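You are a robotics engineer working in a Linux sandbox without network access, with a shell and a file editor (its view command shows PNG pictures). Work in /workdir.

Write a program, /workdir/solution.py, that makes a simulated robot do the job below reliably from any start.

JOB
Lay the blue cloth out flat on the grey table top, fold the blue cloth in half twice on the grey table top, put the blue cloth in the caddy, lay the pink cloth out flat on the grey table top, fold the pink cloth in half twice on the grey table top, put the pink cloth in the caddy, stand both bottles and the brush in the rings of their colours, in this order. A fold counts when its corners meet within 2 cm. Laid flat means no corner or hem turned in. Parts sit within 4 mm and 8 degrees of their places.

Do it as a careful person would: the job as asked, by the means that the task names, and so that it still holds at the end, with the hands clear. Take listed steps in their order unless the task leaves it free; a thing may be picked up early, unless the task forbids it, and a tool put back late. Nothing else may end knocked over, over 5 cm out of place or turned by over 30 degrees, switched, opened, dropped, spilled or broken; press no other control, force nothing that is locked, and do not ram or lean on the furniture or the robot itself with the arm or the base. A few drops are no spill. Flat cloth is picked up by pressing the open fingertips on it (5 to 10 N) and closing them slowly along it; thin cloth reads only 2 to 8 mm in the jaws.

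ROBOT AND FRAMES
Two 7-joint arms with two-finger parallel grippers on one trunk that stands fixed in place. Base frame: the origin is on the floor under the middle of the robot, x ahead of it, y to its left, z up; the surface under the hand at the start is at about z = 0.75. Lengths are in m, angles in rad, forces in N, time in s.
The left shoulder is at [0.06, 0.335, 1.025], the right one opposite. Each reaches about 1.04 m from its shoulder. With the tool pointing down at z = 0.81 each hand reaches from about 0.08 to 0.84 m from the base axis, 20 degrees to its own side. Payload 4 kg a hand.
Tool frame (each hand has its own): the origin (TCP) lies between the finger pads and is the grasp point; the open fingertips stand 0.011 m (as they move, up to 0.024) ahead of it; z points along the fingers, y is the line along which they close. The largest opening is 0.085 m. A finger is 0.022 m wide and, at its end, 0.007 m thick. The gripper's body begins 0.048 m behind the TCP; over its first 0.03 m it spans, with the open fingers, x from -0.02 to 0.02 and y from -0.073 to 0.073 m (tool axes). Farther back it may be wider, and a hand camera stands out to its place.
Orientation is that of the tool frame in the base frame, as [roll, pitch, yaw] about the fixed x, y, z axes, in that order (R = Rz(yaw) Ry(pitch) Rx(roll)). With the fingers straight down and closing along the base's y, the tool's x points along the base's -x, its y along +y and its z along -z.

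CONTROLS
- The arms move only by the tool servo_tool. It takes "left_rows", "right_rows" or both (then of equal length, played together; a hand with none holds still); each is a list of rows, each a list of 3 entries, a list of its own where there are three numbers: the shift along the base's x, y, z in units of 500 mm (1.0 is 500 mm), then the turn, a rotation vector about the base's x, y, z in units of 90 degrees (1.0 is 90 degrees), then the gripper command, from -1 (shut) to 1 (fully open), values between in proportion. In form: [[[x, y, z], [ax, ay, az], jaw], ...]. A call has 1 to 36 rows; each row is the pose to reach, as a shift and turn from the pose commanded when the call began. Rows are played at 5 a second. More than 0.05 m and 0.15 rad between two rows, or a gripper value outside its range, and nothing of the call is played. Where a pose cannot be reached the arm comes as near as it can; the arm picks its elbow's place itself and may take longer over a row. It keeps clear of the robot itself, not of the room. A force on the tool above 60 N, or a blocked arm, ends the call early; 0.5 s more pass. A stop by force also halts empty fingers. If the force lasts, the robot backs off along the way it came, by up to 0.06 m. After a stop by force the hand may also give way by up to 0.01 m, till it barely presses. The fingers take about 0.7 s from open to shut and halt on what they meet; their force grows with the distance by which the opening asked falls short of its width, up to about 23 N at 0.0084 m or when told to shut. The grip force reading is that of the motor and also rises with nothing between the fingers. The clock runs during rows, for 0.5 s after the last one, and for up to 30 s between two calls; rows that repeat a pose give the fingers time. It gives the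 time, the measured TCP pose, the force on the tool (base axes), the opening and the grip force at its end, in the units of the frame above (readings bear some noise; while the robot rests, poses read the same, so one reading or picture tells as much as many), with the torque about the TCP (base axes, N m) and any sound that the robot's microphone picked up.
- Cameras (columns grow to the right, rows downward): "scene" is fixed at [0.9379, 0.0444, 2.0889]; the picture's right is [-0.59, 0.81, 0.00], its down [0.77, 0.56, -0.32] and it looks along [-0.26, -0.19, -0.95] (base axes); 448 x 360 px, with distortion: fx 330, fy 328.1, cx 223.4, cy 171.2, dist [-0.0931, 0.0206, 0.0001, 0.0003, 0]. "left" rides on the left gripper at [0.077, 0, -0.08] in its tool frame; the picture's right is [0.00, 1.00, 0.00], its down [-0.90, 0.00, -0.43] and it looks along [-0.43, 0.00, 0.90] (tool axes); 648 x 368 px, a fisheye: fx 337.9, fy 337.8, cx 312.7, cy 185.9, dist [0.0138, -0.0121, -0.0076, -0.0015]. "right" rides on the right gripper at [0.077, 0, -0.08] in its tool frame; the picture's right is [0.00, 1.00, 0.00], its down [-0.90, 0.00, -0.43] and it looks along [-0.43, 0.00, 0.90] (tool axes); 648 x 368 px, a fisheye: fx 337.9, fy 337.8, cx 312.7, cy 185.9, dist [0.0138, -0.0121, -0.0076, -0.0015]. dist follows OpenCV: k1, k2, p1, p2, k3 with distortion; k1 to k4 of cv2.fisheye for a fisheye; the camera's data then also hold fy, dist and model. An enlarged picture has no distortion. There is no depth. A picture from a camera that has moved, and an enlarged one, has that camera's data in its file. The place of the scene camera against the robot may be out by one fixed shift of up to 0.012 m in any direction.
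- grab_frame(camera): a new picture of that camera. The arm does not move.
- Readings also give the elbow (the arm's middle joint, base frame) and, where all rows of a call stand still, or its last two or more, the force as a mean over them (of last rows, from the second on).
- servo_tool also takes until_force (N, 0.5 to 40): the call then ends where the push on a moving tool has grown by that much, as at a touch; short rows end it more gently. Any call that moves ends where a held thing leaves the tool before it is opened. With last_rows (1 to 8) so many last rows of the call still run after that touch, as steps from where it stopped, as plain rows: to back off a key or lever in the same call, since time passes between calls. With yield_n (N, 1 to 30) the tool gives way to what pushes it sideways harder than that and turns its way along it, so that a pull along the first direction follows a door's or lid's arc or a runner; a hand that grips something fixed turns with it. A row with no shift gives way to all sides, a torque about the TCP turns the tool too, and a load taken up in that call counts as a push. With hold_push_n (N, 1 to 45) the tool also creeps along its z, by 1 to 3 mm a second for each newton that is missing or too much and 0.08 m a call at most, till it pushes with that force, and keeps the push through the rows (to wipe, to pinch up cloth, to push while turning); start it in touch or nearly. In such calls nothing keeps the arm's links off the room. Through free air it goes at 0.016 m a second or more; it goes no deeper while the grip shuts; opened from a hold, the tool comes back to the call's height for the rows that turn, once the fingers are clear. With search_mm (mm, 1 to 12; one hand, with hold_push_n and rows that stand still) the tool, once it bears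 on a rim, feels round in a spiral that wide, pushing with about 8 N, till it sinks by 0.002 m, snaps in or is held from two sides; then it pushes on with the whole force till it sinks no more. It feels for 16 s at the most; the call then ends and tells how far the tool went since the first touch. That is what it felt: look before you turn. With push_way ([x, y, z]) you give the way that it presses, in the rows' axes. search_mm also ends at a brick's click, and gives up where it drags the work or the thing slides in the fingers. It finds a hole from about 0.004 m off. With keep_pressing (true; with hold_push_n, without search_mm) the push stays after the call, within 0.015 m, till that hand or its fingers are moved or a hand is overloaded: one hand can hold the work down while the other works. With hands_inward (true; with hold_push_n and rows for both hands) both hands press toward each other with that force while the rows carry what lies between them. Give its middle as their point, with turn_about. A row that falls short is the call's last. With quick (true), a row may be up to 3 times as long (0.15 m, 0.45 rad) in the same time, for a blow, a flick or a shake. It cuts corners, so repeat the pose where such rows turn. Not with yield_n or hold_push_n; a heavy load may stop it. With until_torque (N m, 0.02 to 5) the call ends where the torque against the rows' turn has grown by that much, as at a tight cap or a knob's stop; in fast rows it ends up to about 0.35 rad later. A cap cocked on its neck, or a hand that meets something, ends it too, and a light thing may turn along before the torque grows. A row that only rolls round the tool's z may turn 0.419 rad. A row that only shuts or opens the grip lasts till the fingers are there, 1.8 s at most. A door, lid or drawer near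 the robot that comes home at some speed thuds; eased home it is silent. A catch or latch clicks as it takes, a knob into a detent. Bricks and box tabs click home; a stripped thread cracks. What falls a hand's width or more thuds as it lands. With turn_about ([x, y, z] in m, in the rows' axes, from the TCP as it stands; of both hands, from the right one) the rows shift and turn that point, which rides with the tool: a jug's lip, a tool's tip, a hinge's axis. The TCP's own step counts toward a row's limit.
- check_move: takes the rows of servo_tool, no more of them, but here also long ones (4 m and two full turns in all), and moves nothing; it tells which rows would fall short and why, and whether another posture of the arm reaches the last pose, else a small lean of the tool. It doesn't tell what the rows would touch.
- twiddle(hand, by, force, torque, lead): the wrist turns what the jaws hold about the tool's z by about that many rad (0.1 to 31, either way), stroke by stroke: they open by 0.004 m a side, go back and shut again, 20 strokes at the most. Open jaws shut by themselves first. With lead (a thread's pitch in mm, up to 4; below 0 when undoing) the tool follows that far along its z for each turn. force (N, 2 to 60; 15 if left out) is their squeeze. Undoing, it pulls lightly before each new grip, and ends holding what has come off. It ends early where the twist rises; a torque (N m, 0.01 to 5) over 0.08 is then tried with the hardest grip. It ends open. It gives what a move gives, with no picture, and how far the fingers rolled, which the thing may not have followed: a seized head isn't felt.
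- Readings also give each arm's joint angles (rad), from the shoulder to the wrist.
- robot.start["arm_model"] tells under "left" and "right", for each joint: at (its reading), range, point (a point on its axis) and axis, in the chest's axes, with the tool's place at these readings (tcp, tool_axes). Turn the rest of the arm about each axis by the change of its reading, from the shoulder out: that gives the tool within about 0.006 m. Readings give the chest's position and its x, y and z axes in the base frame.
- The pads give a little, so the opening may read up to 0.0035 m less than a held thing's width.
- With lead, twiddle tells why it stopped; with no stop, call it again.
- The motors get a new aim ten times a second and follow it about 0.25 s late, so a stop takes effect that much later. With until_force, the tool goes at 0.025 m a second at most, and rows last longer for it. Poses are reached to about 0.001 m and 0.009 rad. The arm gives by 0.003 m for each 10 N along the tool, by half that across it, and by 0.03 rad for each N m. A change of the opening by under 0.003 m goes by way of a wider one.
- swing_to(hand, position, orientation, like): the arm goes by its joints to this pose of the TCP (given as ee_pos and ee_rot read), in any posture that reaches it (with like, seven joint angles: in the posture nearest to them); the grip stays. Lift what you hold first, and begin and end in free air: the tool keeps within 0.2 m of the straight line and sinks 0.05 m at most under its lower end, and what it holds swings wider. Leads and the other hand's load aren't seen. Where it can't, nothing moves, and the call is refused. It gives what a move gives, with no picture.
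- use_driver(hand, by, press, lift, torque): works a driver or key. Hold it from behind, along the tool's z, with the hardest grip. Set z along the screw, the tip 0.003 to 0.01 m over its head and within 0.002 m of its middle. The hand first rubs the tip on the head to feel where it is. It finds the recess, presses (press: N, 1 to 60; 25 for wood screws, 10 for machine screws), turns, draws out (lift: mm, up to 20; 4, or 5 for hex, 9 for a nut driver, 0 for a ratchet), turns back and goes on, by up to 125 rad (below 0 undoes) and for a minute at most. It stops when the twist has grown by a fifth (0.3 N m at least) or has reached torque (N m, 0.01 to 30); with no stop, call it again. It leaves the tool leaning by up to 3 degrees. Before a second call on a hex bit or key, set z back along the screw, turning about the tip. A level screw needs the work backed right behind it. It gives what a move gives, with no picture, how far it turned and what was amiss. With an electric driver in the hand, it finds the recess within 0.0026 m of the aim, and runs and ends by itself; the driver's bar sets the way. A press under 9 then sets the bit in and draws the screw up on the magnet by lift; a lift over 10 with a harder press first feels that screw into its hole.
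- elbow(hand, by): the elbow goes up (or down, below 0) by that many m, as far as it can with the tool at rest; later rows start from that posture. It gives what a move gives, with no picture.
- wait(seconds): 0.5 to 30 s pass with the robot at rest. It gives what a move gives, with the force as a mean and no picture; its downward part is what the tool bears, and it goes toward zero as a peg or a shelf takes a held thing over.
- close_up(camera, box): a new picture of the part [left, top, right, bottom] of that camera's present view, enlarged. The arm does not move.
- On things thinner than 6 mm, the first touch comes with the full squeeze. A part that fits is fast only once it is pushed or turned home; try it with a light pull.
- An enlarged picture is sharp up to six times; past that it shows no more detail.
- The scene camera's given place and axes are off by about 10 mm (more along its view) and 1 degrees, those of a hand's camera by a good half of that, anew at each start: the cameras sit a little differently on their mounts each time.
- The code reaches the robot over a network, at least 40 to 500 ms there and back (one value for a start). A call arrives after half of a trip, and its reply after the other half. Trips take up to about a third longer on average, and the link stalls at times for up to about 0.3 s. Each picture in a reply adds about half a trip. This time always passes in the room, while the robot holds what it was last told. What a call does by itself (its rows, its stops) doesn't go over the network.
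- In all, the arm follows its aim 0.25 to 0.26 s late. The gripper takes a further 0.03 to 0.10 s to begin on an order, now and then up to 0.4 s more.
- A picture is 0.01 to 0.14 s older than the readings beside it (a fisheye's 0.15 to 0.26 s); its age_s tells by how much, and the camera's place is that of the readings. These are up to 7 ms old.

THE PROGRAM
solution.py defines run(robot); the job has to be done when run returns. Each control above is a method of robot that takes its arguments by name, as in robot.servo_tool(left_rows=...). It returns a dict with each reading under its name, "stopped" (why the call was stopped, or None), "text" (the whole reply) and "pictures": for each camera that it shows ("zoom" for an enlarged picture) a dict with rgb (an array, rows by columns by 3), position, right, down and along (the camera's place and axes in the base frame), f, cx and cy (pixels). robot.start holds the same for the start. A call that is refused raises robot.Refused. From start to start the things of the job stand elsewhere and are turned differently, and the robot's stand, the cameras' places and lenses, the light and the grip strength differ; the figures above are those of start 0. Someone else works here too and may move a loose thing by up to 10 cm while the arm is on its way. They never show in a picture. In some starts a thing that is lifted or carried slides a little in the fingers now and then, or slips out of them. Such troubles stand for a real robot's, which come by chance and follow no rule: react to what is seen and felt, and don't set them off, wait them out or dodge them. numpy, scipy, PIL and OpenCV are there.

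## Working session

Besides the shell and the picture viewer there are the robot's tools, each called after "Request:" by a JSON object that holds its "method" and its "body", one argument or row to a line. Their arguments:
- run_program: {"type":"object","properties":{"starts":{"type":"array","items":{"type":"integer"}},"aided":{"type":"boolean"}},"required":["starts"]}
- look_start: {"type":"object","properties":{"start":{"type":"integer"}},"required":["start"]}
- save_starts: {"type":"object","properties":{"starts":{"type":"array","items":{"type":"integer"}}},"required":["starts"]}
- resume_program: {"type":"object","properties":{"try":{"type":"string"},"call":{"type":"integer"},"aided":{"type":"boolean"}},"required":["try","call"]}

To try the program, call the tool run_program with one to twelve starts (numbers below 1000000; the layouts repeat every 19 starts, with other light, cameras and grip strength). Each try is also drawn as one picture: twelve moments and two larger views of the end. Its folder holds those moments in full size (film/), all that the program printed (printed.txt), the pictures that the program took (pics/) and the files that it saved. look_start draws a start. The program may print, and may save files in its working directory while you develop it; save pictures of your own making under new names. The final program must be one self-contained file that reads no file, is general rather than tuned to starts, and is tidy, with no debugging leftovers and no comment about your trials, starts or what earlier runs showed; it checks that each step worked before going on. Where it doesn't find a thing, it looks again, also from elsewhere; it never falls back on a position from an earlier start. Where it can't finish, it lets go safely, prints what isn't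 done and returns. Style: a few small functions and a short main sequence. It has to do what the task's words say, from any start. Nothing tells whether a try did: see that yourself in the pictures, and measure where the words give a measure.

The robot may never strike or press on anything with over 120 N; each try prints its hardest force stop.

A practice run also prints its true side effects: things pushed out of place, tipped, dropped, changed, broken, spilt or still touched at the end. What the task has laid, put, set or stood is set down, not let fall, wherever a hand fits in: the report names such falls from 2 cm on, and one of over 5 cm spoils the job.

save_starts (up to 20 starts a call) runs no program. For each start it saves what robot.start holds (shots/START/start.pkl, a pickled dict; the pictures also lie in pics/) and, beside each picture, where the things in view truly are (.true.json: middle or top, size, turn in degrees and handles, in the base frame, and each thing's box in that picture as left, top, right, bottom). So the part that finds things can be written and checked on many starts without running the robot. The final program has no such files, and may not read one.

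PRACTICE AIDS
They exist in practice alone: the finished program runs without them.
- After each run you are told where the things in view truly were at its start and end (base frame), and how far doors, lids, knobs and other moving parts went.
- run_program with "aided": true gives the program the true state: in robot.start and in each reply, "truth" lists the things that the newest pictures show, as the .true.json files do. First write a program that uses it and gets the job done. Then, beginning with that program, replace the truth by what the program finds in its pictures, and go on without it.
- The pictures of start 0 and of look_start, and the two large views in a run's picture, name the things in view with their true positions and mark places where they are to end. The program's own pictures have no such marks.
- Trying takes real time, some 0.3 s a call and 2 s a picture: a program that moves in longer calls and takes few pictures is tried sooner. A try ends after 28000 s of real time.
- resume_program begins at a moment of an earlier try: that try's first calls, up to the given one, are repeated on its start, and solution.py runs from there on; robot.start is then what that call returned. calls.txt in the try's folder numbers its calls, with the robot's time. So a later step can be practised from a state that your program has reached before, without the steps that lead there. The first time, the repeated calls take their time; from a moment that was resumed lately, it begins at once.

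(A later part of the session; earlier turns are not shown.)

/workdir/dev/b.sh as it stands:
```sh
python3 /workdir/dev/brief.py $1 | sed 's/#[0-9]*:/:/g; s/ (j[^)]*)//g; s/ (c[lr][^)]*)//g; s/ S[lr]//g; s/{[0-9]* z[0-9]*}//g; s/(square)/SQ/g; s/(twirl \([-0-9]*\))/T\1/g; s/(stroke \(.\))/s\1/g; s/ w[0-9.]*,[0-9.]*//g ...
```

Request:
{"method": "run_program", "body": {
  "starts": [0,1,2,3,4,5,6,7,9,11,15,16],
  "aided": true
}}

```text
start 0: the program ran to its end; ended at 1991 s after 816 calls; force stops 0; side effects: none; picture: runs/078_start0/film.png
truly, at the start (base frame, m): blue cloth middle [0.459, 0.261, 0.766], its own corners [[0.471, 0.272, 0.751], [0.48, 0.179, 0.751], [0.438, 0.265, 0.786], [0.472, 0.394, 0.752]], 31% lying open; grey table top top [0.75, -0.1, 0.75], turned 90.0 degrees; caddy top [0.572, -0.365, 0.754], turned -90.0 degrees; pink cloth middle [0.72, 0.175, 0.767], its own corners [[0.639, 0.203, 0.751], [0.68, 0.13, 0.751], [0.837, 0.171, 0.752], [0.807, 0.206, 0.754]], 22% lying open; spray bottle middle [0.379, -0.553, 0.81], turned 123.0 degrees; polish bottle middle [0.619, -0.582, 0.795], turned -88.0 degrees; dusting brush middle [0.44, -0.643, 0.798], turned -67.0 degrees; panel caddy middle [0.572, -0.388, 0.77], turned -90.0 degrees
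truly, at the end (base frame, m): blue cloth middle [0.651, -0.362, 0.76], its own corners [[0.715, -0.41, 0.759], [0.714, -0.4, 0.756], [0.717, -0.426, 0.756], [0.709, -0.431, 0.768]], 26% lying open; grey table top top [0.75, -0.1, 0.75], turned 90.0 degrees; caddy top [0.572, -0.365, 0.754], turned -90.0 degrees; pink cloth middle [0.547, 0.018, 0.754], its own corners [[0.605, -0.05, 0.757], [0.605, -0.049, 0.754], [0.605, -0.045, 0.754], [0.609, -0.042, 0.755]], 26% lying open; spray bottle middle [0.379, -0.553, 0.81], turned 123.0 degrees; polish bottle middle [0.619, -0.582, 0.795], turned -88.0 degrees; dusting brush middle [0.44, -0.643, 0.798], turned -67.0 degrees; panel caddy middle [0.572, -0.388, 0.77], turned -90.0 degrees

start 1: the program ran to its end; ended at 1462 s after 688 calls; force stops 0; side effects: none; picture: runs/078_start1/film.png
truly, at the start (base frame, m): blue cloth middle [0.435, 0.304, 0.766], its own corners [[0.438, 0.297, 0.751], [0.404, 0.204, 0.751], [0.419, 0.311, 0.787], [0.508, 0.367, 0.751]], 28% lying open; grey table top top [0.7, -0.05, 0.75], turned 90.0 degrees; caddy top [0.522, -0.315, 0.754], turned -90.0 degrees; pink cloth middle [0.669, 0.222, 0.769], its own corners [[0.591, 0.275, 0.751], [0.611, 0.179, 0.751], [0.791, 0.217, 0.751], [0.75, 0.266, 0.763]], 22% lying open; spray bottle middle [0.401, -0.499, 0.81], turned -179.0 degrees; polish bottle middle [0.642, -0.571, 0.795], turned -23.0 degrees; dusting brush middle [0.482, -0.511, 0.798], turned -154.0 degrees; panel caddy middle [0.522, -0.338, 0.77], turned -90.0 degrees
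truly, at the end (base frame, m): blue cloth middle [0.599, -0.312, 0.758], its own corners [[0.665, -0.375, 0.759], [0.65, -0.383, 0.756], [0.662, -0.368, 0.756], [0.666, -0.362, 0.755]], 27% lying open; grey table top top [0.7, -0.05, 0.75], turned 90.0 degrees; caddy top [0.522, -0.318, 0.754], turned -89.0 degrees; pink cloth middle [0.444, -0.316, 0.758], its own corners [[0.5, -0.379, 0.755], [0.5, -0.381, 0.755], [0.488, -0.392, 0.755], [0.48, -0.388, 0.759]], 26% lying open; spray bottle middle [0.401, -0.499, 0.81], turned -179.0 degrees; polish bottle middle [0.642, -0.571, 0.795], turned -23.0 degrees; dusting brush middle [0.482, -0.511, 0.798], turned -154.0 degrees; panel caddy middle [0.522, -0.341, 0.77], turned -89.0 degrees

start 2: the program ran to its end; ended at 1014 s after 432 calls; force stops 0; side effects: none; picture: runs/078_start2/film.png
truly, at the start (base frame, m): blue cloth middle [0.361, 0.48, 0.768], its own corners [[0.378, 0.494, 0.751], [0.392, 0.423, 0.761], [0.373, 0.483, 0.801], [0.404, 0.559, 0.751]], 27% lying open; grey table top top [0.65, 0.1, 0.75], turned 90.0 degrees; caddy top [0.472, -0.165, 0.754], turned -90.0 degrees; pink cloth middle [0.599, 0.326, 0.767], its own corners [[0.555, 0.405, 0.751], [0.559, 0.308, 0.751], [0.698, 0.228, 0.751], [0.672, 0.368, 0.757]], 28% lying open; spray bottle middle [0.287, -0.34, 0.81], turned -95.0 degrees; polish bottle middle [0.52, -0.365, 0.795], turned 34.0 degrees; dusting brush middle [0.481, -0.429, 0.798], turned 127.0 degrees; panel caddy middle [0.472, -0.188, 0.77], turned -90.0 degrees
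truly, at the end (base frame, m): blue cloth middle [0.501, 0.135, 0.752], its own corners [[0.636, 0.255, 0.751], [0.62, 0.013, 0.764], [0.36, 0.014, 0.751], [0.38, 0.268, 0.751]], 95% lying open; grey table top top [0.65, 0.1, 0.75], turned 90.0 degrees; caddy top [0.472, -0.165, 0.754], turned -90.0 degrees; pink cloth middle [0.564, 0.578, 0.763], its own corners [[0.655, 0.59, 0.751], [0.661, 0.574, 0.751], [0.481, 0.503, 0.759], [0.603, 0.524, 0.77]], 28% lying open; spray bottle middle [0.287, -0.34, 0.81], turned -95.0 degrees; polish bottle middle [0.52, -0.365, 0.795], turned 34.0 degrees; dusting brush middle [0.481, -0.429, 0.798], turned 127.0 degrees; panel caddy middle [0.472, -0.188, 0.77], turned -90.0 degrees

start 3: the program ran to its end; ended at 1553 s after 726 calls; force stops 0; side effects: none; picture: runs/078_start3/film.png
truly, at the start (base frame, m): blue cloth middle [0.482, 0.331, 0.771], its own corners [[0.494, 0.346, 0.751], [0.488, 0.262, 0.751], [0.444, 0.346, 0.797], [0.564, 0.426, 0.751]], 27% lying open; grey table top top [0.75, 0.05, 0.75], turned 90.0 degrees; caddy top [0.572, -0.215, 0.754], turned -90.0 degrees; pink cloth middle [0.713, 0.381, 0.763], its own corners [[0.659, 0.441, 0.751], [0.67, 0.365, 0.751], [0.8, 0.276, 0.751], [0.736, 0.299, 0.771]], 24% lying open; spray bottle middle [0.405, -0.441, 0.81], turned -8.0 degrees; polish bottle middle [0.62, -0.502, 0.795], turned 30.0 degrees; dusting brush middle [0.481, -0.425, 0.798], turned 63.0 degrees; panel caddy middle [0.572, -0.238, 0.77], turned -90.0 degrees
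truly, at the end (base frame, m): blue cloth middle [0.654, -0.21, 0.757], its own corners [[0.717, -0.265, 0.755], [0.712, -0.281, 0.76], [0.719, -0.28, 0.756], [0.718, -0.263, 0.755]], 28% lying open; grey table top top [0.75, 0.05, 0.75], turned 90.0 degrees; caddy top [0.572, -0.215, 0.754], turned -90.0 degrees; pink cloth middle [0.497, -0.211, 0.757], its own corners [[0.56, -0.269, 0.762], [0.561, -0.267, 0.755], [0.553, -0.279, 0.759], [0.562, -0.271, 0.764]], 27% lying open; spray bottle middle [0.405, -0.441, 0.81], turned -8.0 degrees; polish bottle middle [0.62, -0.502, 0.795], turned 30.0 degrees; dusting brush middle [0.481, -0.425, 0.798], turned 63.0 degrees; panel caddy middle [0.572, -0.238, 0.77], turned -90.0 degrees

start 4: the program ran to its end; ended at 1401 s after 636 calls; force stops 0; side effects: none; picture: runs/078_start4/film.png
truly, at the start (base frame, m): blue cloth middle [0.381, 0.326, 0.77], its own corners [[0.36, 0.314, 0.751], [0.368, 0.228, 0.776], [0.49, 0.365, 0.751], [0.383, 0.41, 0.751]], 30% lying open; grey table top top [0.7, -0.05, 0.75], turned 90.0 degrees; caddy top [0.522, -0.315, 0.754], turned -90.0 degrees; pink cloth middle [0.638, 0.262, 0.768], its own corners [[0.572, 0.316, 0.751], [0.592, 0.23, 0.751], [0.755, 0.203, 0.751], [0.731, 0.292, 0.765]], 25% lying open; spray bottle middle [0.426, -0.55, 0.81], turned -2.0 degrees; polish bottle middle [0.511, -0.525, 0.795], turned -135.0 degrees; dusting brush middle [0.631, -0.524, 0.798], turned -136.0 degrees; panel caddy middle [0.522, -0.338, 0.77], turned -90.0 degrees
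truly, at the end (base frame, m): blue cloth middle [0.408, -0.028, 0.751], its own corners [[0.469, -0.195, 0.753], [0.284, -0.077, 0.702], [0.333, 0.13, 0.762], [0.551, 0.029, 0.773]], 86% lying open; grey table top top [0.7, -0.05, 0.75], turned 90.0 degrees; caddy top [0.525, -0.347, 0.754], turned -87.0 degrees; pink cloth middle [0.632, 0.321, 0.763], its own corners [[0.687, 0.387, 0.754], [0.717, 0.29, 0.751], [0.618, 0.402, 0.753], [0.636, 0.403, 0.751]], 24% lying open; spray bottle middle [0.426, -0.55, 0.81], turned -2.0 degrees; polish bottle middle [0.511, -0.525, 0.795], turned -135.0 degrees; dusting brush middle [0.631, -0.524, 0.798], turned -136.0 degrees

start 5: the program ran to its end; ended at 1564 s after 724 calls; force stops 0; side effects: none; picture: runs/078_start5/film.png
truly, at the start (base frame, m): blue cloth middle [0.425, 0.339, 0.772], its own corners [[0.422, 0.344, 0.751], [0.38, 0.241, 0.751], [0.364, 0.308, 0.775], [0.488, 0.398, 0.751]], 26% lying open; grey table top top [0.7, 0.05, 0.75], turned 90.0 degrees; caddy top [0.522, -0.215, 0.754], turned -90.0 degrees; pink cloth middle [0.648, 0.31, 0.765], its own corners [[0.597, 0.372, 0.751], [0.613, 0.289, 0.751], [0.729, 0.2, 0.751], [0.736, 0.335, 0.757]], 29% lying open; spray bottle middle [0.369, -0.431, 0.81], turned 168.0 degrees; polish bottle middle [0.559, -0.424, 0.795], turned 92.0 degrees; dusting brush middle [0.443, -0.436, 0.798], turned -8.0 degrees; panel caddy middle [0.522, -0.238, 0.77], turned -90.0 degrees
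truly, at the end (base frame, m): blue cloth middle [0.604, -0.213, 0.759], its own corners [[0.651, -0.28, 0.755], [0.662, -0.276, 0.766], [0.664, -0.279, 0.766], [0.663, -0.275, 0.763]], 26% lying open; grey table top top [0.7, 0.05, 0.75], turned 90.0 degrees; caddy top [0.522, -0.215, 0.754], turned -90.0 degrees; pink cloth middle [0.443, -0.225, 0.757], its own corners [[0.505, -0.287, 0.763], [0.508, -0.289, 0.762], [0.509, -0.282, 0.756], [0.506, -0.283, 0.755]], 27% lying open; spray bottle middle [0.369, -0.431, 0.81], turned 168.0 degrees; polish bottle middle [0.559, -0.424, 0.795], turned 92.0 degrees; dusting brush middle [0.443, -0.436, 0.798], turned -8.0 degrees; panel caddy middle [0.522, -0.238, 0.77], turned -90.0 degrees

start 6: the program ran to its end; ended at 1646 s after 757 calls; force stops 0; side effects: none; picture: runs/078_start6/film.png
truly, at the start (base frame, m): blue cloth middle [0.502, 0.325, 0.768], its own corners [[0.487, 0.328, 0.75], [0.522, 0.232, 0.751], [0.475, 0.324, 0.786], [0.547, 0.396, 0.751]], 26% lying open; grey table top top [0.8, 0.0, 0.75], turned 90.0 degrees; caddy top [0.622, -0.265, 0.754], turned -90.0 degrees; pink cloth middle [0.726, 0.273, 0.767], its own corners [[0.648, 0.304, 0.751], [0.676, 0.23, 0.751], [0.846, 0.251, 0.751], [0.802, 0.329, 0.754]], 27% lying open; spray bottle middle [0.45, -0.465, 0.81], turned -89.0 degrees; polish bottle middle [0.63, -0.496, 0.795], turned 54.0 degrees; dusting brush middle [0.521, -0.492, 0.798], turned -50.0 degrees; panel caddy middle [0.622, -0.288, 0.77], turned -90.0 degrees
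truly, at the end (base frame, m): blue cloth middle [0.703, -0.262, 0.758], its own corners [[0.763, -0.328, 0.762], [0.761, -0.324, 0.756], [0.764, -0.324, 0.756], [0.767, -0.325, 0.756]], 27% lying open; grey table top top [0.8, 0.0, 0.75], turned 90.0 degrees; caddy top [0.622, -0.265, 0.754], turned -90.0 degrees; pink cloth middle [0.548, -0.265, 0.758], its own corners [[0.601, -0.33, 0.76], [0.605, -0.327, 0.756], [0.607, -0.323, 0.775], [0.599, -0.326, 0.776]], 26% lying open; spray bottle middle [0.45, -0.465, 0.81], turned -89.0 degrees; polish bottle middle [0.63, -0.496, 0.795], turned 54.0 degrees; dusting brush middle [0.521, -0.492, 0.798], turned -50.0 degrees; panel caddy middle [0.622, -0.288, 0.77], turned -90.0 degrees

start 7: the program ran to its end; ended at 1419 s after 568 calls; force stops 0; side effects: none; picture: runs/078_start7/film.png
truly, at the start (base frame, m): blue cloth middle [0.349, 0.467, 0.768], its own corners [[0.352, 0.482, 0.751], [0.35, 0.39, 0.751], [0.322, 0.464, 0.79], [0.407, 0.59, 0.751]], 30% lying open; grey table top top [0.65, 0.1, 0.75], turned 90.0 degrees; caddy top [0.472, -0.165, 0.754], turned -90.0 degrees; pink cloth middle [0.603, 0.378, 0.769], its own corners [[0.514, 0.423, 0.751], [0.571, 0.344, 0.751], [0.729, 0.384, 0.751], [0.641, 0.407, 0.769]], 20% lying open; spray bottle middle [0.37, -0.355, 0.81], turned -87.0 degrees; polish bottle middle [0.556, -0.435, 0.795], turned -174.0 degrees; dusting brush middle [0.597, -0.361, 0.798], turned 16.0 degrees; panel caddy middle [0.472, -0.188, 0.77], turned -90.0 degrees
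truly, at the end (base frame, m): blue cloth middle [0.552, -0.178, 0.759], its own corners [[0.609, -0.204, 0.758], [0.597, -0.236, 0.757], [0.615, -0.226, 0.779], [0.615, -0.22, 0.756]], 23% lying open; grey table top top [0.65, 0.1, 0.75], turned 90.0 degrees; caddy top [0.472, -0.165, 0.754], turned -90.0 degrees; pink cloth middle [0.461, 0.038, 0.756], its own corners [[0.506, -0.032, 0.751], [0.493, -0.035, 0.751], [0.513, -0.034, 0.771], [0.515, -0.007, 0.76]], 26% lying open; spray bottle middle [0.37, -0.355, 0.81], turned -87.0 degrees; polish bottle middle [0.556, -0.435, 0.795], turned -174.0 degrees; dusting brush middle [0.597, -0.361, 0.798], turned 16.0 degrees; panel caddy middle [0.472, -0.188, 0.77], turned -90.0 degrees

start 9: the program ran to its end; ended at 1740 s after 709 calls; force stops 0; side effects: none; picture: runs/078_start9/film.png
truly, at the start (base frame, m): blue cloth middle [0.477, 0.29, 0.768], its own corners [[0.486, 0.304, 0.751], [0.509, 0.229, 0.756], [0.486, 0.31, 0.782], [0.515, 0.418, 0.751]], 31% lying open; grey table top top [0.75, -0.05, 0.75], turned 90.0 degrees; caddy top [0.572, -0.315, 0.754], turned -90.0 degrees; pink cloth middle [0.727, 0.277, 0.767], its own corners [[0.65, 0.295, 0.751], [0.702, 0.241, 0.751], [0.854, 0.24, 0.751], [0.782, 0.353, 0.754]], 30% lying open; spray bottle middle [0.512, -0.562, 0.81], turned 56.0 degrees; polish bottle middle [0.412, -0.576, 0.795], turned -147.0 degrees; dusting brush middle [0.664, -0.53, 0.798], turned -167.0 degrees
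truly, at the end (base frame, m): blue cloth middle [0.652, -0.309, 0.757], its own corners [[0.717, -0.377, 0.755], [0.717, -0.365, 0.756], [0.721, -0.36, 0.755], [0.707, -0.38, 0.757]], 27% lying open; grey table top top [0.75, -0.05, 0.75], turned 90.0 degrees; caddy top [0.572, -0.315, 0.754], turned -90.0 degrees; pink cloth middle [0.495, -0.316, 0.758], its own corners [[0.556, -0.373, 0.773], [0.543, -0.382, 0.759], [0.548, -0.381, 0.758], [0.548, -0.376, 0.778]], 25% lying open; spray bottle middle [0.512, -0.562, 0.81], turned 56.0 degrees; polish bottle middle [0.412, -0.576, 0.795], turned -147.0 degrees; dusting brush middle [0.664, -0.53, 0.798], turned -167.0 degrees; panel caddy middle [0.572, -0.338, 0.77], turned -90.0 degrees

start 11: the program ran to its end; ended at 1442 s after 629 calls; force stops 0; side effects: none; picture: runs/078_start11/film.png
truly, at the start (base frame, m): blue cloth middle [0.436, 0.144, 0.766], its own corners [[0.45, 0.117, 0.751], [0.409, 0.06, 0.751], [0.415, 0.149, 0.78], [0.508, 0.253, 0.751]], 31% lying open; grey table top top [0.7, -0.1, 0.75], turned 90.0 degrees; caddy top [0.522, -0.365, 0.754], turned -90.0 degrees; pink cloth middle [0.685, 0.169, 0.765], its own corners [[0.606, 0.187, 0.751], [0.673, 0.145, 0.751], [0.807, 0.158, 0.751], [0.749, 0.232, 0.756]], 26% lying open; spray bottle middle [0.375, -0.606, 0.81], turned 175.0 degrees; polish bottle middle [0.55, -0.559, 0.795], turned 77.0 degrees; dusting brush middle [0.482, -0.604, 0.798], turned -145.0 degrees
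truly, at the end (base frame, m): blue cloth middle [0.598, -0.365, 0.758], its own corners [[0.653, -0.438, 0.759], [0.639, -0.41, 0.754], [0.653, -0.421, 0.755], [0.675, -0.425, 0.757]], 30% lying open; grey table top top [0.7, -0.1, 0.75], turned 90.0 degrees; caddy top [0.522, -0.365, 0.754], turned -90.0 degrees; pink cloth middle [0.491, 0.013, 0.754], its own corners [[0.549, -0.054, 0.751], [0.537, -0.044, 0.762], [0.551, -0.052, 0.752], [0.539, -0.038, 0.755]], 26% lying open; spray bottle middle [0.375, -0.606, 0.81], turned 175.0 degrees; polish bottle middle [0.55, -0.559, 0.795], turned 77.0 degrees; dusting brush middle [0.482, -0.604, 0.798], turned -145.0 degrees; panel caddy middle [0.522, -0.388, 0.77], turned -90.0 degrees

start 15: the program ran to its end; ended at 1491 s after 642 calls; force stops 0; side effects: none; picture: runs/078_start15/film.png
truly, at the start (base frame, m): blue cloth middle [0.473, 0.431, 0.766], its own corners [[0.477, 0.447, 0.751], [0.496, 0.372, 0.75], [0.45, 0.409, 0.789], [0.533, 0.511, 0.751]], 30% lying open; grey table top top [0.75, 0.05, 0.75], turned 90.0 degrees; caddy top [0.572, -0.215, 0.754], turned -90.0 degrees; pink cloth middle [0.691, 0.318, 0.768], its own corners [[0.622, 0.387, 0.751], [0.639, 0.299, 0.751], [0.805, 0.264, 0.751], [0.788, 0.32, 0.754]], 22% lying open; spray bottle middle [0.649, -0.476, 0.81], turned 154.0 degrees; polish bottle middle [0.476, -0.478, 0.795], turned -168.0 degrees; dusting brush middle [0.59, -0.4, 0.798], turned -4.0 degrees; panel caddy middle [0.572, -0.238, 0.77], turned -90.0 degrees
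truly, at the end (base frame, m): blue cloth middle [0.662, -0.214, 0.759], its own corners [[0.719, -0.28, 0.769], [0.713, -0.27, 0.775], [0.713, -0.275, 0.755], [0.708, -0.285, 0.755]], 24% lying open; grey table top top [0.75, 0.05, 0.75], turned 90.0 degrees; caddy top [0.572, -0.215, 0.754], turned -90.0 degrees; pink cloth middle [0.552, 0.03, 0.756], its own corners [[0.601, -0.04, 0.751], [0.601, -0.04, 0.764], [0.609, -0.041, 0.757], [0.61, -0.014, 0.763]], 27% lying open; spray bottle middle [0.649, -0.476, 0.81], turned 154.0 degrees; polish bottle middle [0.476, -0.478, 0.795], turned -168.0 degrees; dusting brush middle [0.59, -0.4, 0.798], turned -4.0 degrees; panel caddy middle [0.572, -0.238, 0.77], turned -90.0 degrees

start 16: the program ran to its end; ended at 1528 s after 756 calls; force stops 0; side effects: none; picture: runs/078_start16/film.png
truly, at the start (base frame, m): blue cloth middle [0.509, 0.434, 0.771], its own corners [[0.515, 0.445, 0.751], [0.514, 0.364, 0.754], [0.488, 0.458, 0.79], [0.587, 0.515, 0.751]], 27% lying open; grey table top top [0.8, 0.1, 0.75], turned 90.0 degrees; caddy top [0.622, -0.165, 0.754], turned -90.0 degrees; pink cloth middle [0.743, 0.467, 0.765], its own corners [[0.669, 0.495, 0.751], [0.732, 0.446, 0.751], [0.868, 0.435, 0.751], [0.806, 0.519, 0.753]], 26% lying open; spray bottle middle [0.497, -0.365, 0.81], turned -149.0 degrees; polish bottle middle [0.756, -0.383, 0.795], turned 154.0 degrees; dusting brush middle [0.596, -0.387, 0.798], turned 62.0 degrees; panel caddy middle [0.622, -0.188, 0.77], turned -90.0 degrees
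truly, at the end (base frame, m): blue cloth middle [0.698, -0.155, 0.757], its own corners [[0.76, -0.217, 0.756], [0.751, -0.218, 0.758], [0.764, -0.212, 0.763], [0.762, -0.212, 0.755]], 26% lying open; grey table top top [0.8, 0.1, 0.75], turned 90.0 degrees; caddy top [0.622, -0.165, 0.754], turned -90.0 degrees; pink cloth middle [0.541, -0.161, 0.759], its own corners [[0.601, -0.227, 0.772], [0.604, -0.215, 0.765], [0.607, -0.218, 0.755], [0.606, -0.206, 0.762]], 26% lying open; spray bottle middle [0.497, -0.365, 0.81], turned -149.0 degrees; polish bottle middle [0.756, -0.383, 0.795], turned 154.0 degrees; dusting brush middle [0.596, -0.387, 0.798], turned 62.0 degrees; panel caddy middle [0.622, -0.188, 0.77], turned -90.0 degrees
```

```bash
cd /workdir; sh dev/b.sh 078
```

```text
078_start0 (front 0.3501 8.3) 
  pink t=36 4:24 w2.9 (v1) 
  blue t=72 6:32 w1.9 7:37 12:37 17:36 !#75 move l m84 : the held thing left the to 18:36 19:50 T65 20:51 21:78 T-91 22:75 23:76 SQ 24:95 e[5 -2 1 2] T-88 25:88 26:89 SQ 27:96 s2 28:97 e[3 -1 2 2] 29:99 SQ 30:100 e[-1 1 1 2] 31:100 40:51{F1 8,8} 41:52{F1 8,7} 50:27{F2 8} (v2) 53:27{F2 8} w2.6 55:33 57:46 58:92 s1 59:96 60:95 SQ 61:100 s0 62:100 e[1 -2 4 -1] 63:99 72:49{F1 10,27} 73:50{F1 9,28} 82:26{F2 39} T-81 86:26{F2 37} w2.3 87:26 (variant 3) 89:26 w3.1 91:17 T-64 92:18 94:22 96:25 97:75 98:98 T79 99:94 100:96 SQ 101:99 s1 s3 102:100 e[3 3 0 5] 103:100 112:49{F1 13,12} 113:50{F1 13,18} 122:25{F2 27} T-88 126:25{F2 29} w3.2 127:26{F2 34} (variant 0) 
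  pink t=1502 130:40 w2.5 132:24 133:50 134:98 s1 135:98 136:99 SQ 137:100 s0 138:100 e[18 1 0 4] T90 139:86 140:94 141:95 SQ 142:100 s0 143:100 e[18 0 1 1] T91 144:97 145:100 SQ 146:100 s0 147:100 e[5 2 0 2] 148:100 157:52{F1 4,6} 158:52{F1 4,7} 167:27{F2 9}
078_start1 (front 0.2999 8.1) 
  pink t=30 4:25 w2.8 (v1) 
  blue t=60 6:30 w9.1 7:36 12:36 17:35 18:100 19:100 SQ 20:100 s1 21:100 e[1 5 1 1] 22:100 31:53{F1 6,23} 32:53{F1 5,23} 41:26{F2 18} (v2) 44:27{F2 18} w2.7 46:32{F1 16,20} 47:48{F1 14,40} 48:55{F1 20,40} 49:96 s3 50:98 51:99 SQ 52:100 s2 53:100 e[3 1 11 3] 54:100 SQ 55:100 s1 s3 56:100 e[0 1 1 4] 57:100 66:52{F1 4,9} 67:53{F1 4,9} 76:27{F2 15} T-89 80:27{F2 16} w2.7 81:28{F2 26} (variant 3) 
  pink t=783 84:23 w3.9 86:28 87:100 s2 88:100 89:100 SQ 90:100 e[0 1 2 5] 91:100 100:52{F1 4,7} 101:52{F1 4,8} 110:27{F2 11} (v0) 113:27{F2 11} w1.8 115:23{F1 24,8} 117:22{F1 4,17} 119:29 120:75 T-26 121:88 122:100 s2 123:100 124:100 SQ 125:100 e[1 2 1 3] 126:100 137:52{F1 8,1} 138:53{F1 8,1} 147:27{F2 21} T-80 151:27{F2 21} w2.9 152:27{F2 22}
078_start11 (front 0.3000 5.8) 
  pink t=31 4:27 w2.3 (v2) 
  blue t=64 7:30 w2.0 8:33 13:33 18:32 20:49 21:87 22:86 SQ 23:100 e[4 0 -5 -1] 24:100 33:50{F1 9,10} 34:51{F1 12,14} 43:26{F2 15} (v3) 46:26{F2 15} w3.1 48:21{F1 15,21} T57 !#198 travel r m64  !#200 travel r m65  50:21{F1 15,21} !#213 move l m153  the held thing left the too !#213 move r m42  the held thing left the too 52:24 54:26 56:26 57:66 58:89 59:89 SQ 60:99 s0 61:99 e[16 3 -3 2] T92 62:97 63:99 SQ 64:99 s0 65:99 e[1 1 4 3] T-86 66:86 67:98 SQ 68:100 s2 69:100 e[-3 1 2 3] 70:100 79:51{F1 5,9} 80:51{F1 4,10} 89:27{F2 31} T-89 93:28{F2 31} w2.7 94:30{F2 39} (variant 0) 
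  pink t=1030 97:27 w2.9 99:30 101:61 102:45 103:66 T-63 104:66 105:93 T86 106:82 107:96 108:97 SQ 109:100 e[3 2 -1 5] 110:100 111:100 120:51{F1 7,20} 121:51{F1 7,20} 130:27{F2 19}
078_start15 (front 0.3500 6.9) 
  pink t=32 4:25 w7.8 (v1) 
  blue t=61 6:33 w2.0 7:44 12:44 17:43 18:64 19:99 s3 20:100 21:100 SQ 22:100 e[2 1 1 2] 23:100 32:52{F1 6,4} 33:52{F1 4,3} 42:27{F2 8} (v2) 45:27{F2 8} w4.0 47:23{F2 29} 49:27 50:45 51:83 52:100 s0 53:100 54:100 SQ 55:100 s1 56:100 e[1 2 3 1] 57:100 66:51{F1 18,14} 67:51{F1 22,15} 78:27{F2 23} T-68 82:27{F2 25} w3.0 83:25{F2 25} (variant 3) 
  pink t=841 86:32 w2.7 88:30{F1 27,41} 89:57 T-73 90:56 91:80 T-92 92:78 93:78 SQ w0.2 w0.2 94:41 95:55 96:78 97:78 98:78 SQ 99:100 s1 100:100 e[4 8 0 1] T82 101:92 102:94 SQ !#521 gather l m54  the held thing left the too !#521 gather r m62  the held thing left the too 103:97 s1 s3 104:99 e[2 2 2 2] T88 105:92 106:94 SQ 107:99 s3 108:100 e[3 5 0 3] 109:100 120:52{F1 18,22} 121:52{F1 24,24} 132:28{F2 30}
078_start16 (front 0.4000 5.4) (v1) 
  blue t=32 4:29 w8.2 5:37 10:37 15:37 20:38 22:48 23:95 s1 s3 24:98 25:99 SQ !#116 gather l m28  the held thing left the too !#116 gather r m25  the held thing left the too !#121 let_go r m21  26:100 s2 27:100 e[5 1 3 3] 28:100 37:52{F1 18,7} 38:52{F1 20,6} 47:26{F2 23} (v2) 50:27{F2 23} w7.9 51:35 52:66 53:65 T-70 54:64 55:98 s3 56:98 T81 57:87 58:89 SQ !#280 let_go r m25  59:91 e[2 4 0 6] T93 60:83 61:90 SQ !#305 let_go r m27  62:97 e[2 4 3 4] 63:100 SQ !#323 let_go l m39  !#323 let_go r m36  64:100 e[4 1 2 -1] 65:100 74:51{F1 12,9} 75:52{F1 12,12} 84:27{F2 19} T-86 88:27{F2 19} w2.9 89:27{F2 15} (variant 3) 
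  pink t=855 92:27 w6.9 94:22 96:43 T63 97:44 98:96 99:96 SQ !#482 let_go l m39  !#482 let_go r m38  100:100 e[2 2 2 3] 101:100 112:51{F1 7,32} 113:51{F1 7,31} !#529 gather l m23  the held thing left the too !#529 gather r m23  the held thing left the too 122:27{F2 13} (v0) !#556 travel l m21  125:28{F2 13} w2.9 126:32 128:36 T-45 129:37 130:46 131:51 T-85 132:53 133:46 134:83 135:94 136:93 SQ !#662 let_go r m24  137:99 e[1 3 -1 3] 138:98 147:51{F1 15,24} 148:51{F1 15,29} 157:27{F2 32} T-83 161:26{F2 31} !#745 gather r m65 : the held thing left the to w3.2 162:27{F2 24}
078_start2 (front 0.2499 6.9) 
  pink t=25 4:31 w2.6 (v1) 
  blue t=56 6:29 w3.7 7:34 12:34 17:33 19:45 20:83 21:83 SQ 22:100 s0 23:100 e[3 1 4 5] 24:100 35:52{F1 29,2} 36:53{F1 29,2} w1.9 47:28 (v2) 50:29 w2.9 52:24 53:31 55:31{F2 65} 57:30 T-41 58:30 60:33 62:50 64:48 66:46 68:45 70:42 72:42 74:43 75:98 s0 s2 76:100 T-92 77:82 78:93 SQ 79:96 e[4 -4 4 2] 80:99 SQ (CRASH <run_path>.Unfinished: the blue cloth does not lie flat)
078_start3 (front 0.3498 7.8) 
  pink t=31 4:27 w2.7 (v0) 
  blue t=60 6:28 w2.3 7:41 12:41 17:39 18:68 19:100 20:100 SQ 21:100 s1 22:100 e[4 0 2 2] 23:100 34:52{F1 14,12} 35:52{F1 14,15} 44:26 (v1) 47:28 w2.6 49:26 51:28 53:34 54:48 55:97 s2 56:98 57:99 SQ 58:100 e[-1 3 0 2] 59:100 70:51{F1 2,7} 71:51{F1 3,7} 80:27{F2 12} T-82 84:27{F2 15} w2.8 85:28{F2 20} (variant 2) 
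  pink t=801 88:31 w2.0 89:39 90:57 91:97 92:98 SQ 93:100 e[4 1 1 3] 94:100 103:51{F1 11,18} 104:53{F1 11,19} 113:27{F2 14} (v3) 116:27{F2 14} w3.1 118:27{F2 58} T79 119:27{F2 57} 121:27{F2 59} T69 122:28{F2 59} 123:68 124:98 s0 s1 126:100 T87 127:89 128:96 SQ 129:100 s3 130:100 e[5 2 0 6] 131:100 SQ 132:100 s2 133:100 e[2 5 3 3] 134:100 143:52{F1 13,1} 144:52{F1 13,2} 153:27{F2 10} T-90 157:26{F2 14} !#716 gather r m21 : the held thing left the to w2.9 158:28{F2 15}
078_start4 (front 0.2999 7.2) 
  pink t=30 4:28 w1.8 (v0) 
  blue t=53 6:32 w2.5 7:26 12:25 17:25 23:27 24:80 25:90 SQ 26:99 s2 27:100 e[2 1 1 1] 28:100 37:49{F1 14,4} 38:50{F1 15,5} 47:26{F2 12} (v1) 50:27{F2 12} w2.6 52:21{F2 49} 53:49 T65 54:47 55:49 T-58 56:59 57:93 58:95 SQ 59:99 e[0 1 1 0] 60:99 69:49{F1 7,10} 70:50{F1 8,8} 79:26{F2 20} T-85 83:26{F2 19} w2.5 84:26 (variant 2) 86:26 w2.5 88:23 T-28 89:23 91:20 93:18 95:35 97:40 99:42 101:39 T75 102:44 103:45 T90 104:45 105:83 T-83 106:71 107:78 109:78 110:92 s1 111:94 112:95 SQ 113:96 s0 114:97 e[9 3 4 1] 115:94 SQ w1.8 116:95 s1 117:95 e[4 16 2 4] 118:96 SQ 119:98 s0 s2 120:98 e[19 2 10 3] T-178 121:80 122:86 (CRASH <run_path>.Unfinished: the blue cloth does not lie flat)
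078_start5 (front 0.3000 7.8) 
  pink t=28 4:31 w4.7 (v1) 
  blue t=60 7:27 w2.0 8:34 13:35 18:35 19:84 T-90 20:79 21:82 SQ 22:100 s2 23:100 e[5 2 1 1] 24:100 33:51{F1 6,2} 34:51{F1 10,1} 43:26{F2 9} (v2) 46:26{F2 9} w2.2 48:24{F1 45,19} 50:33 51:70 T76 52:57 53:73 T-73 54:72 56:55 57:88 58:89 SQ 59:100 s0 s2 60:100 e[7 3 12 3] 61:100 SQ 62:100 s3 63:100 e[2 4 3 4] 64:100 75:52{F1 5,26} 76:52{F1 6,28} 85:27{F2 13} T-89 89:26{F2 19} !#411 gather r m48 : the held thing left the to w3.0 90:26{F2 17} (variant 3) 
  pink t=907 93:22 w2.5 94:31 95:64 96:95 s1 97:98 98:99 SQ 99:100 e[4 5 2 0] 100:100 109:52{F1 11,10} 110:52{F1 9,10} 119:27{F2 20} (v0) 122:28{F2 20} w7.8 124:23{F2 18} 126:19 T66 127:19 129:51 130:95 131:98 SQ 132:100 e[0 2 3 0] 133:100 142:52{F1 6,10} 143:52{F1 6,8} 152:27{F2 10} T-88 156:27{F2 11} !#713 gather r m65 : the held thing left the to w2.4 157:28{F2 9}
078_start6 (front 0.4000 6.0) 
  pink t=33 4:26 w3.0 (v0) 
  blue t=63 6:26 w2.4 8:32 14:32 19:31 20:52 21:56 22:85 23:97 s2 24:100 25:100 SQ 26:100 s3 27:100 e[2 2 0 6] 28:100 SQ 29:100 e[2 4 2 1] 30:100 39:51{F1 9,14} !#203 drag l m81  !#203 drag r m85  41:52{F1 9,15} 42:52{F1 7,13} 51:26{F2 14} (v1) 54:26{F2 14} w8.0 55:32{F1 17,35} 56:51 57:63 T-61 58:61 59:96 s1 60:98 61:97 SQ !#315 gather l m38  the held thing left the too !#315 gather r m34  the held thing left the too 62:100 s0 s2 63:100 e[1 1 1 -1] 64:100 73:51{F1 6,2} 74:51{F1 5,2} 83:27{F2 11} T-88 87:27{F2 12} w3.2 88:27{F2 8} (variant 2) 
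  pink t=944 91:22 !#430 travel l m57 the arm was blocked (upper a w2.9 92:40 93:55 94:59 95:98 96:99 SQ 97:100 e[0 3 1 4] 98:100 109:51{F1 20,9} 110:52{F1 23,10} 119:27{F2 20} (v3) 122:26{F2 20} w6.9 124:27 126:43 127:61 T63 128:59 129:99 T-88 130:92 131:94 SQ 132:100 e[1 1 0 3] 133:100 144:52{F1 15,10} 145:53{F1 16,9} 146:52{F1 14,9} 147:52{F1 15,9} 156:27{F2 20} T-87 160:27{F2 20} w3.0 161:26{F2 21}
078_start7 (front 0.2499 8.0) 
  pink t=31 4:20 w2.6 (v0) 
  blue t=62 7:30 w2.0 8:29 13:29 18:30 19:54 20:95 21:99 SQ 22:100 e[2 1 0 0] 23:100 34:50{F1 4,8} 35:51{F1 6,7} 44:26{F2 10} (v1) 47:27{F2 10} w2.9 49:24{F2 37} 51:21{F2 22} 53:21{F2 16} 55:24 57:19 59:22 61:32 62:56 63:95 64:97 SQ 65:98 e[2 1 4 0] 66:99 77:46{F1 31,20} 78:46{F1 28,25} 79:46{F1 28,24} 88:23{F2 35} T-86 92:24{F2 35} w3.8 93:23{F2 34} (variant 2) 
  pink t=1063 96:30 w7.1 97:33 99:32 100:73 101:97 102:98 SQ 103:100 e[1 2 1 1] 104:99 w2.3 113:49{F1 17,13} 114:50{F1 14,19} 125:27{F2 37}
078_start9 (front 0.3500 7.6) (v3) 
  blue t=37 4:31 w2.3 5:30 10:30 15:30 16:70 17:99 18:99 SQ 19:100 e[1 2 1 -1] 20:99 21:99 !#113 gather l m65  the held thing left the too !#113 gather r m57  the held thing left the too 32:51{F1 24,8} 33:51{F1 23,9} !#145 travel l m91  !#145 travel r m56  !#148 travel l m93  !#148 travel r m57  (v0) 35:52{F1 23,9} w2.3 36:48{F1 40,30} 37:98 38:99 SQ 39:100 e[3 1 0 2] 40:99 51:51{F1 7,3} 52:51{F1 7,4} 61:26{F2 12} T-87 65:26{F2 13} w2.7 66:27{F2 24} (variant 1) 
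  pink t=682 69:32 w2.6 71:25 72:47 T64 73:45 75:29 77:32 78:90 T-78 79:88 80:89 SQ 81:95 e[0 0 3 10] T-87 82:95 83:94 84:94 SQ !#412 gather l m57  the held thing left the too !#412 gather r m58  the held thing left the too 85:99 s3 86:99 e[3 0 -2 12] 87:99 SQ 88:100 s2 89:100 e[2 1 9 4] 90:100 SQ 91:100 s3 92:100 e[2 2 0 3] 93:100 102:52{F1 12,3} 103:52{F1 11,1} 112:26{F2 15} (v2) 115:27{F2 15} w2.8 117:23{F2 53} 118:70 119:100 s2 120:100 121:100 SQ 122:100 s3 123:100 e[2 2 1 4] 124:100 135:51{F1 13,12} 136:52{F1 14,12} 145:26{F2 24} T-89 149:26{F2 23} w4.0 150:26{F2 21}
```

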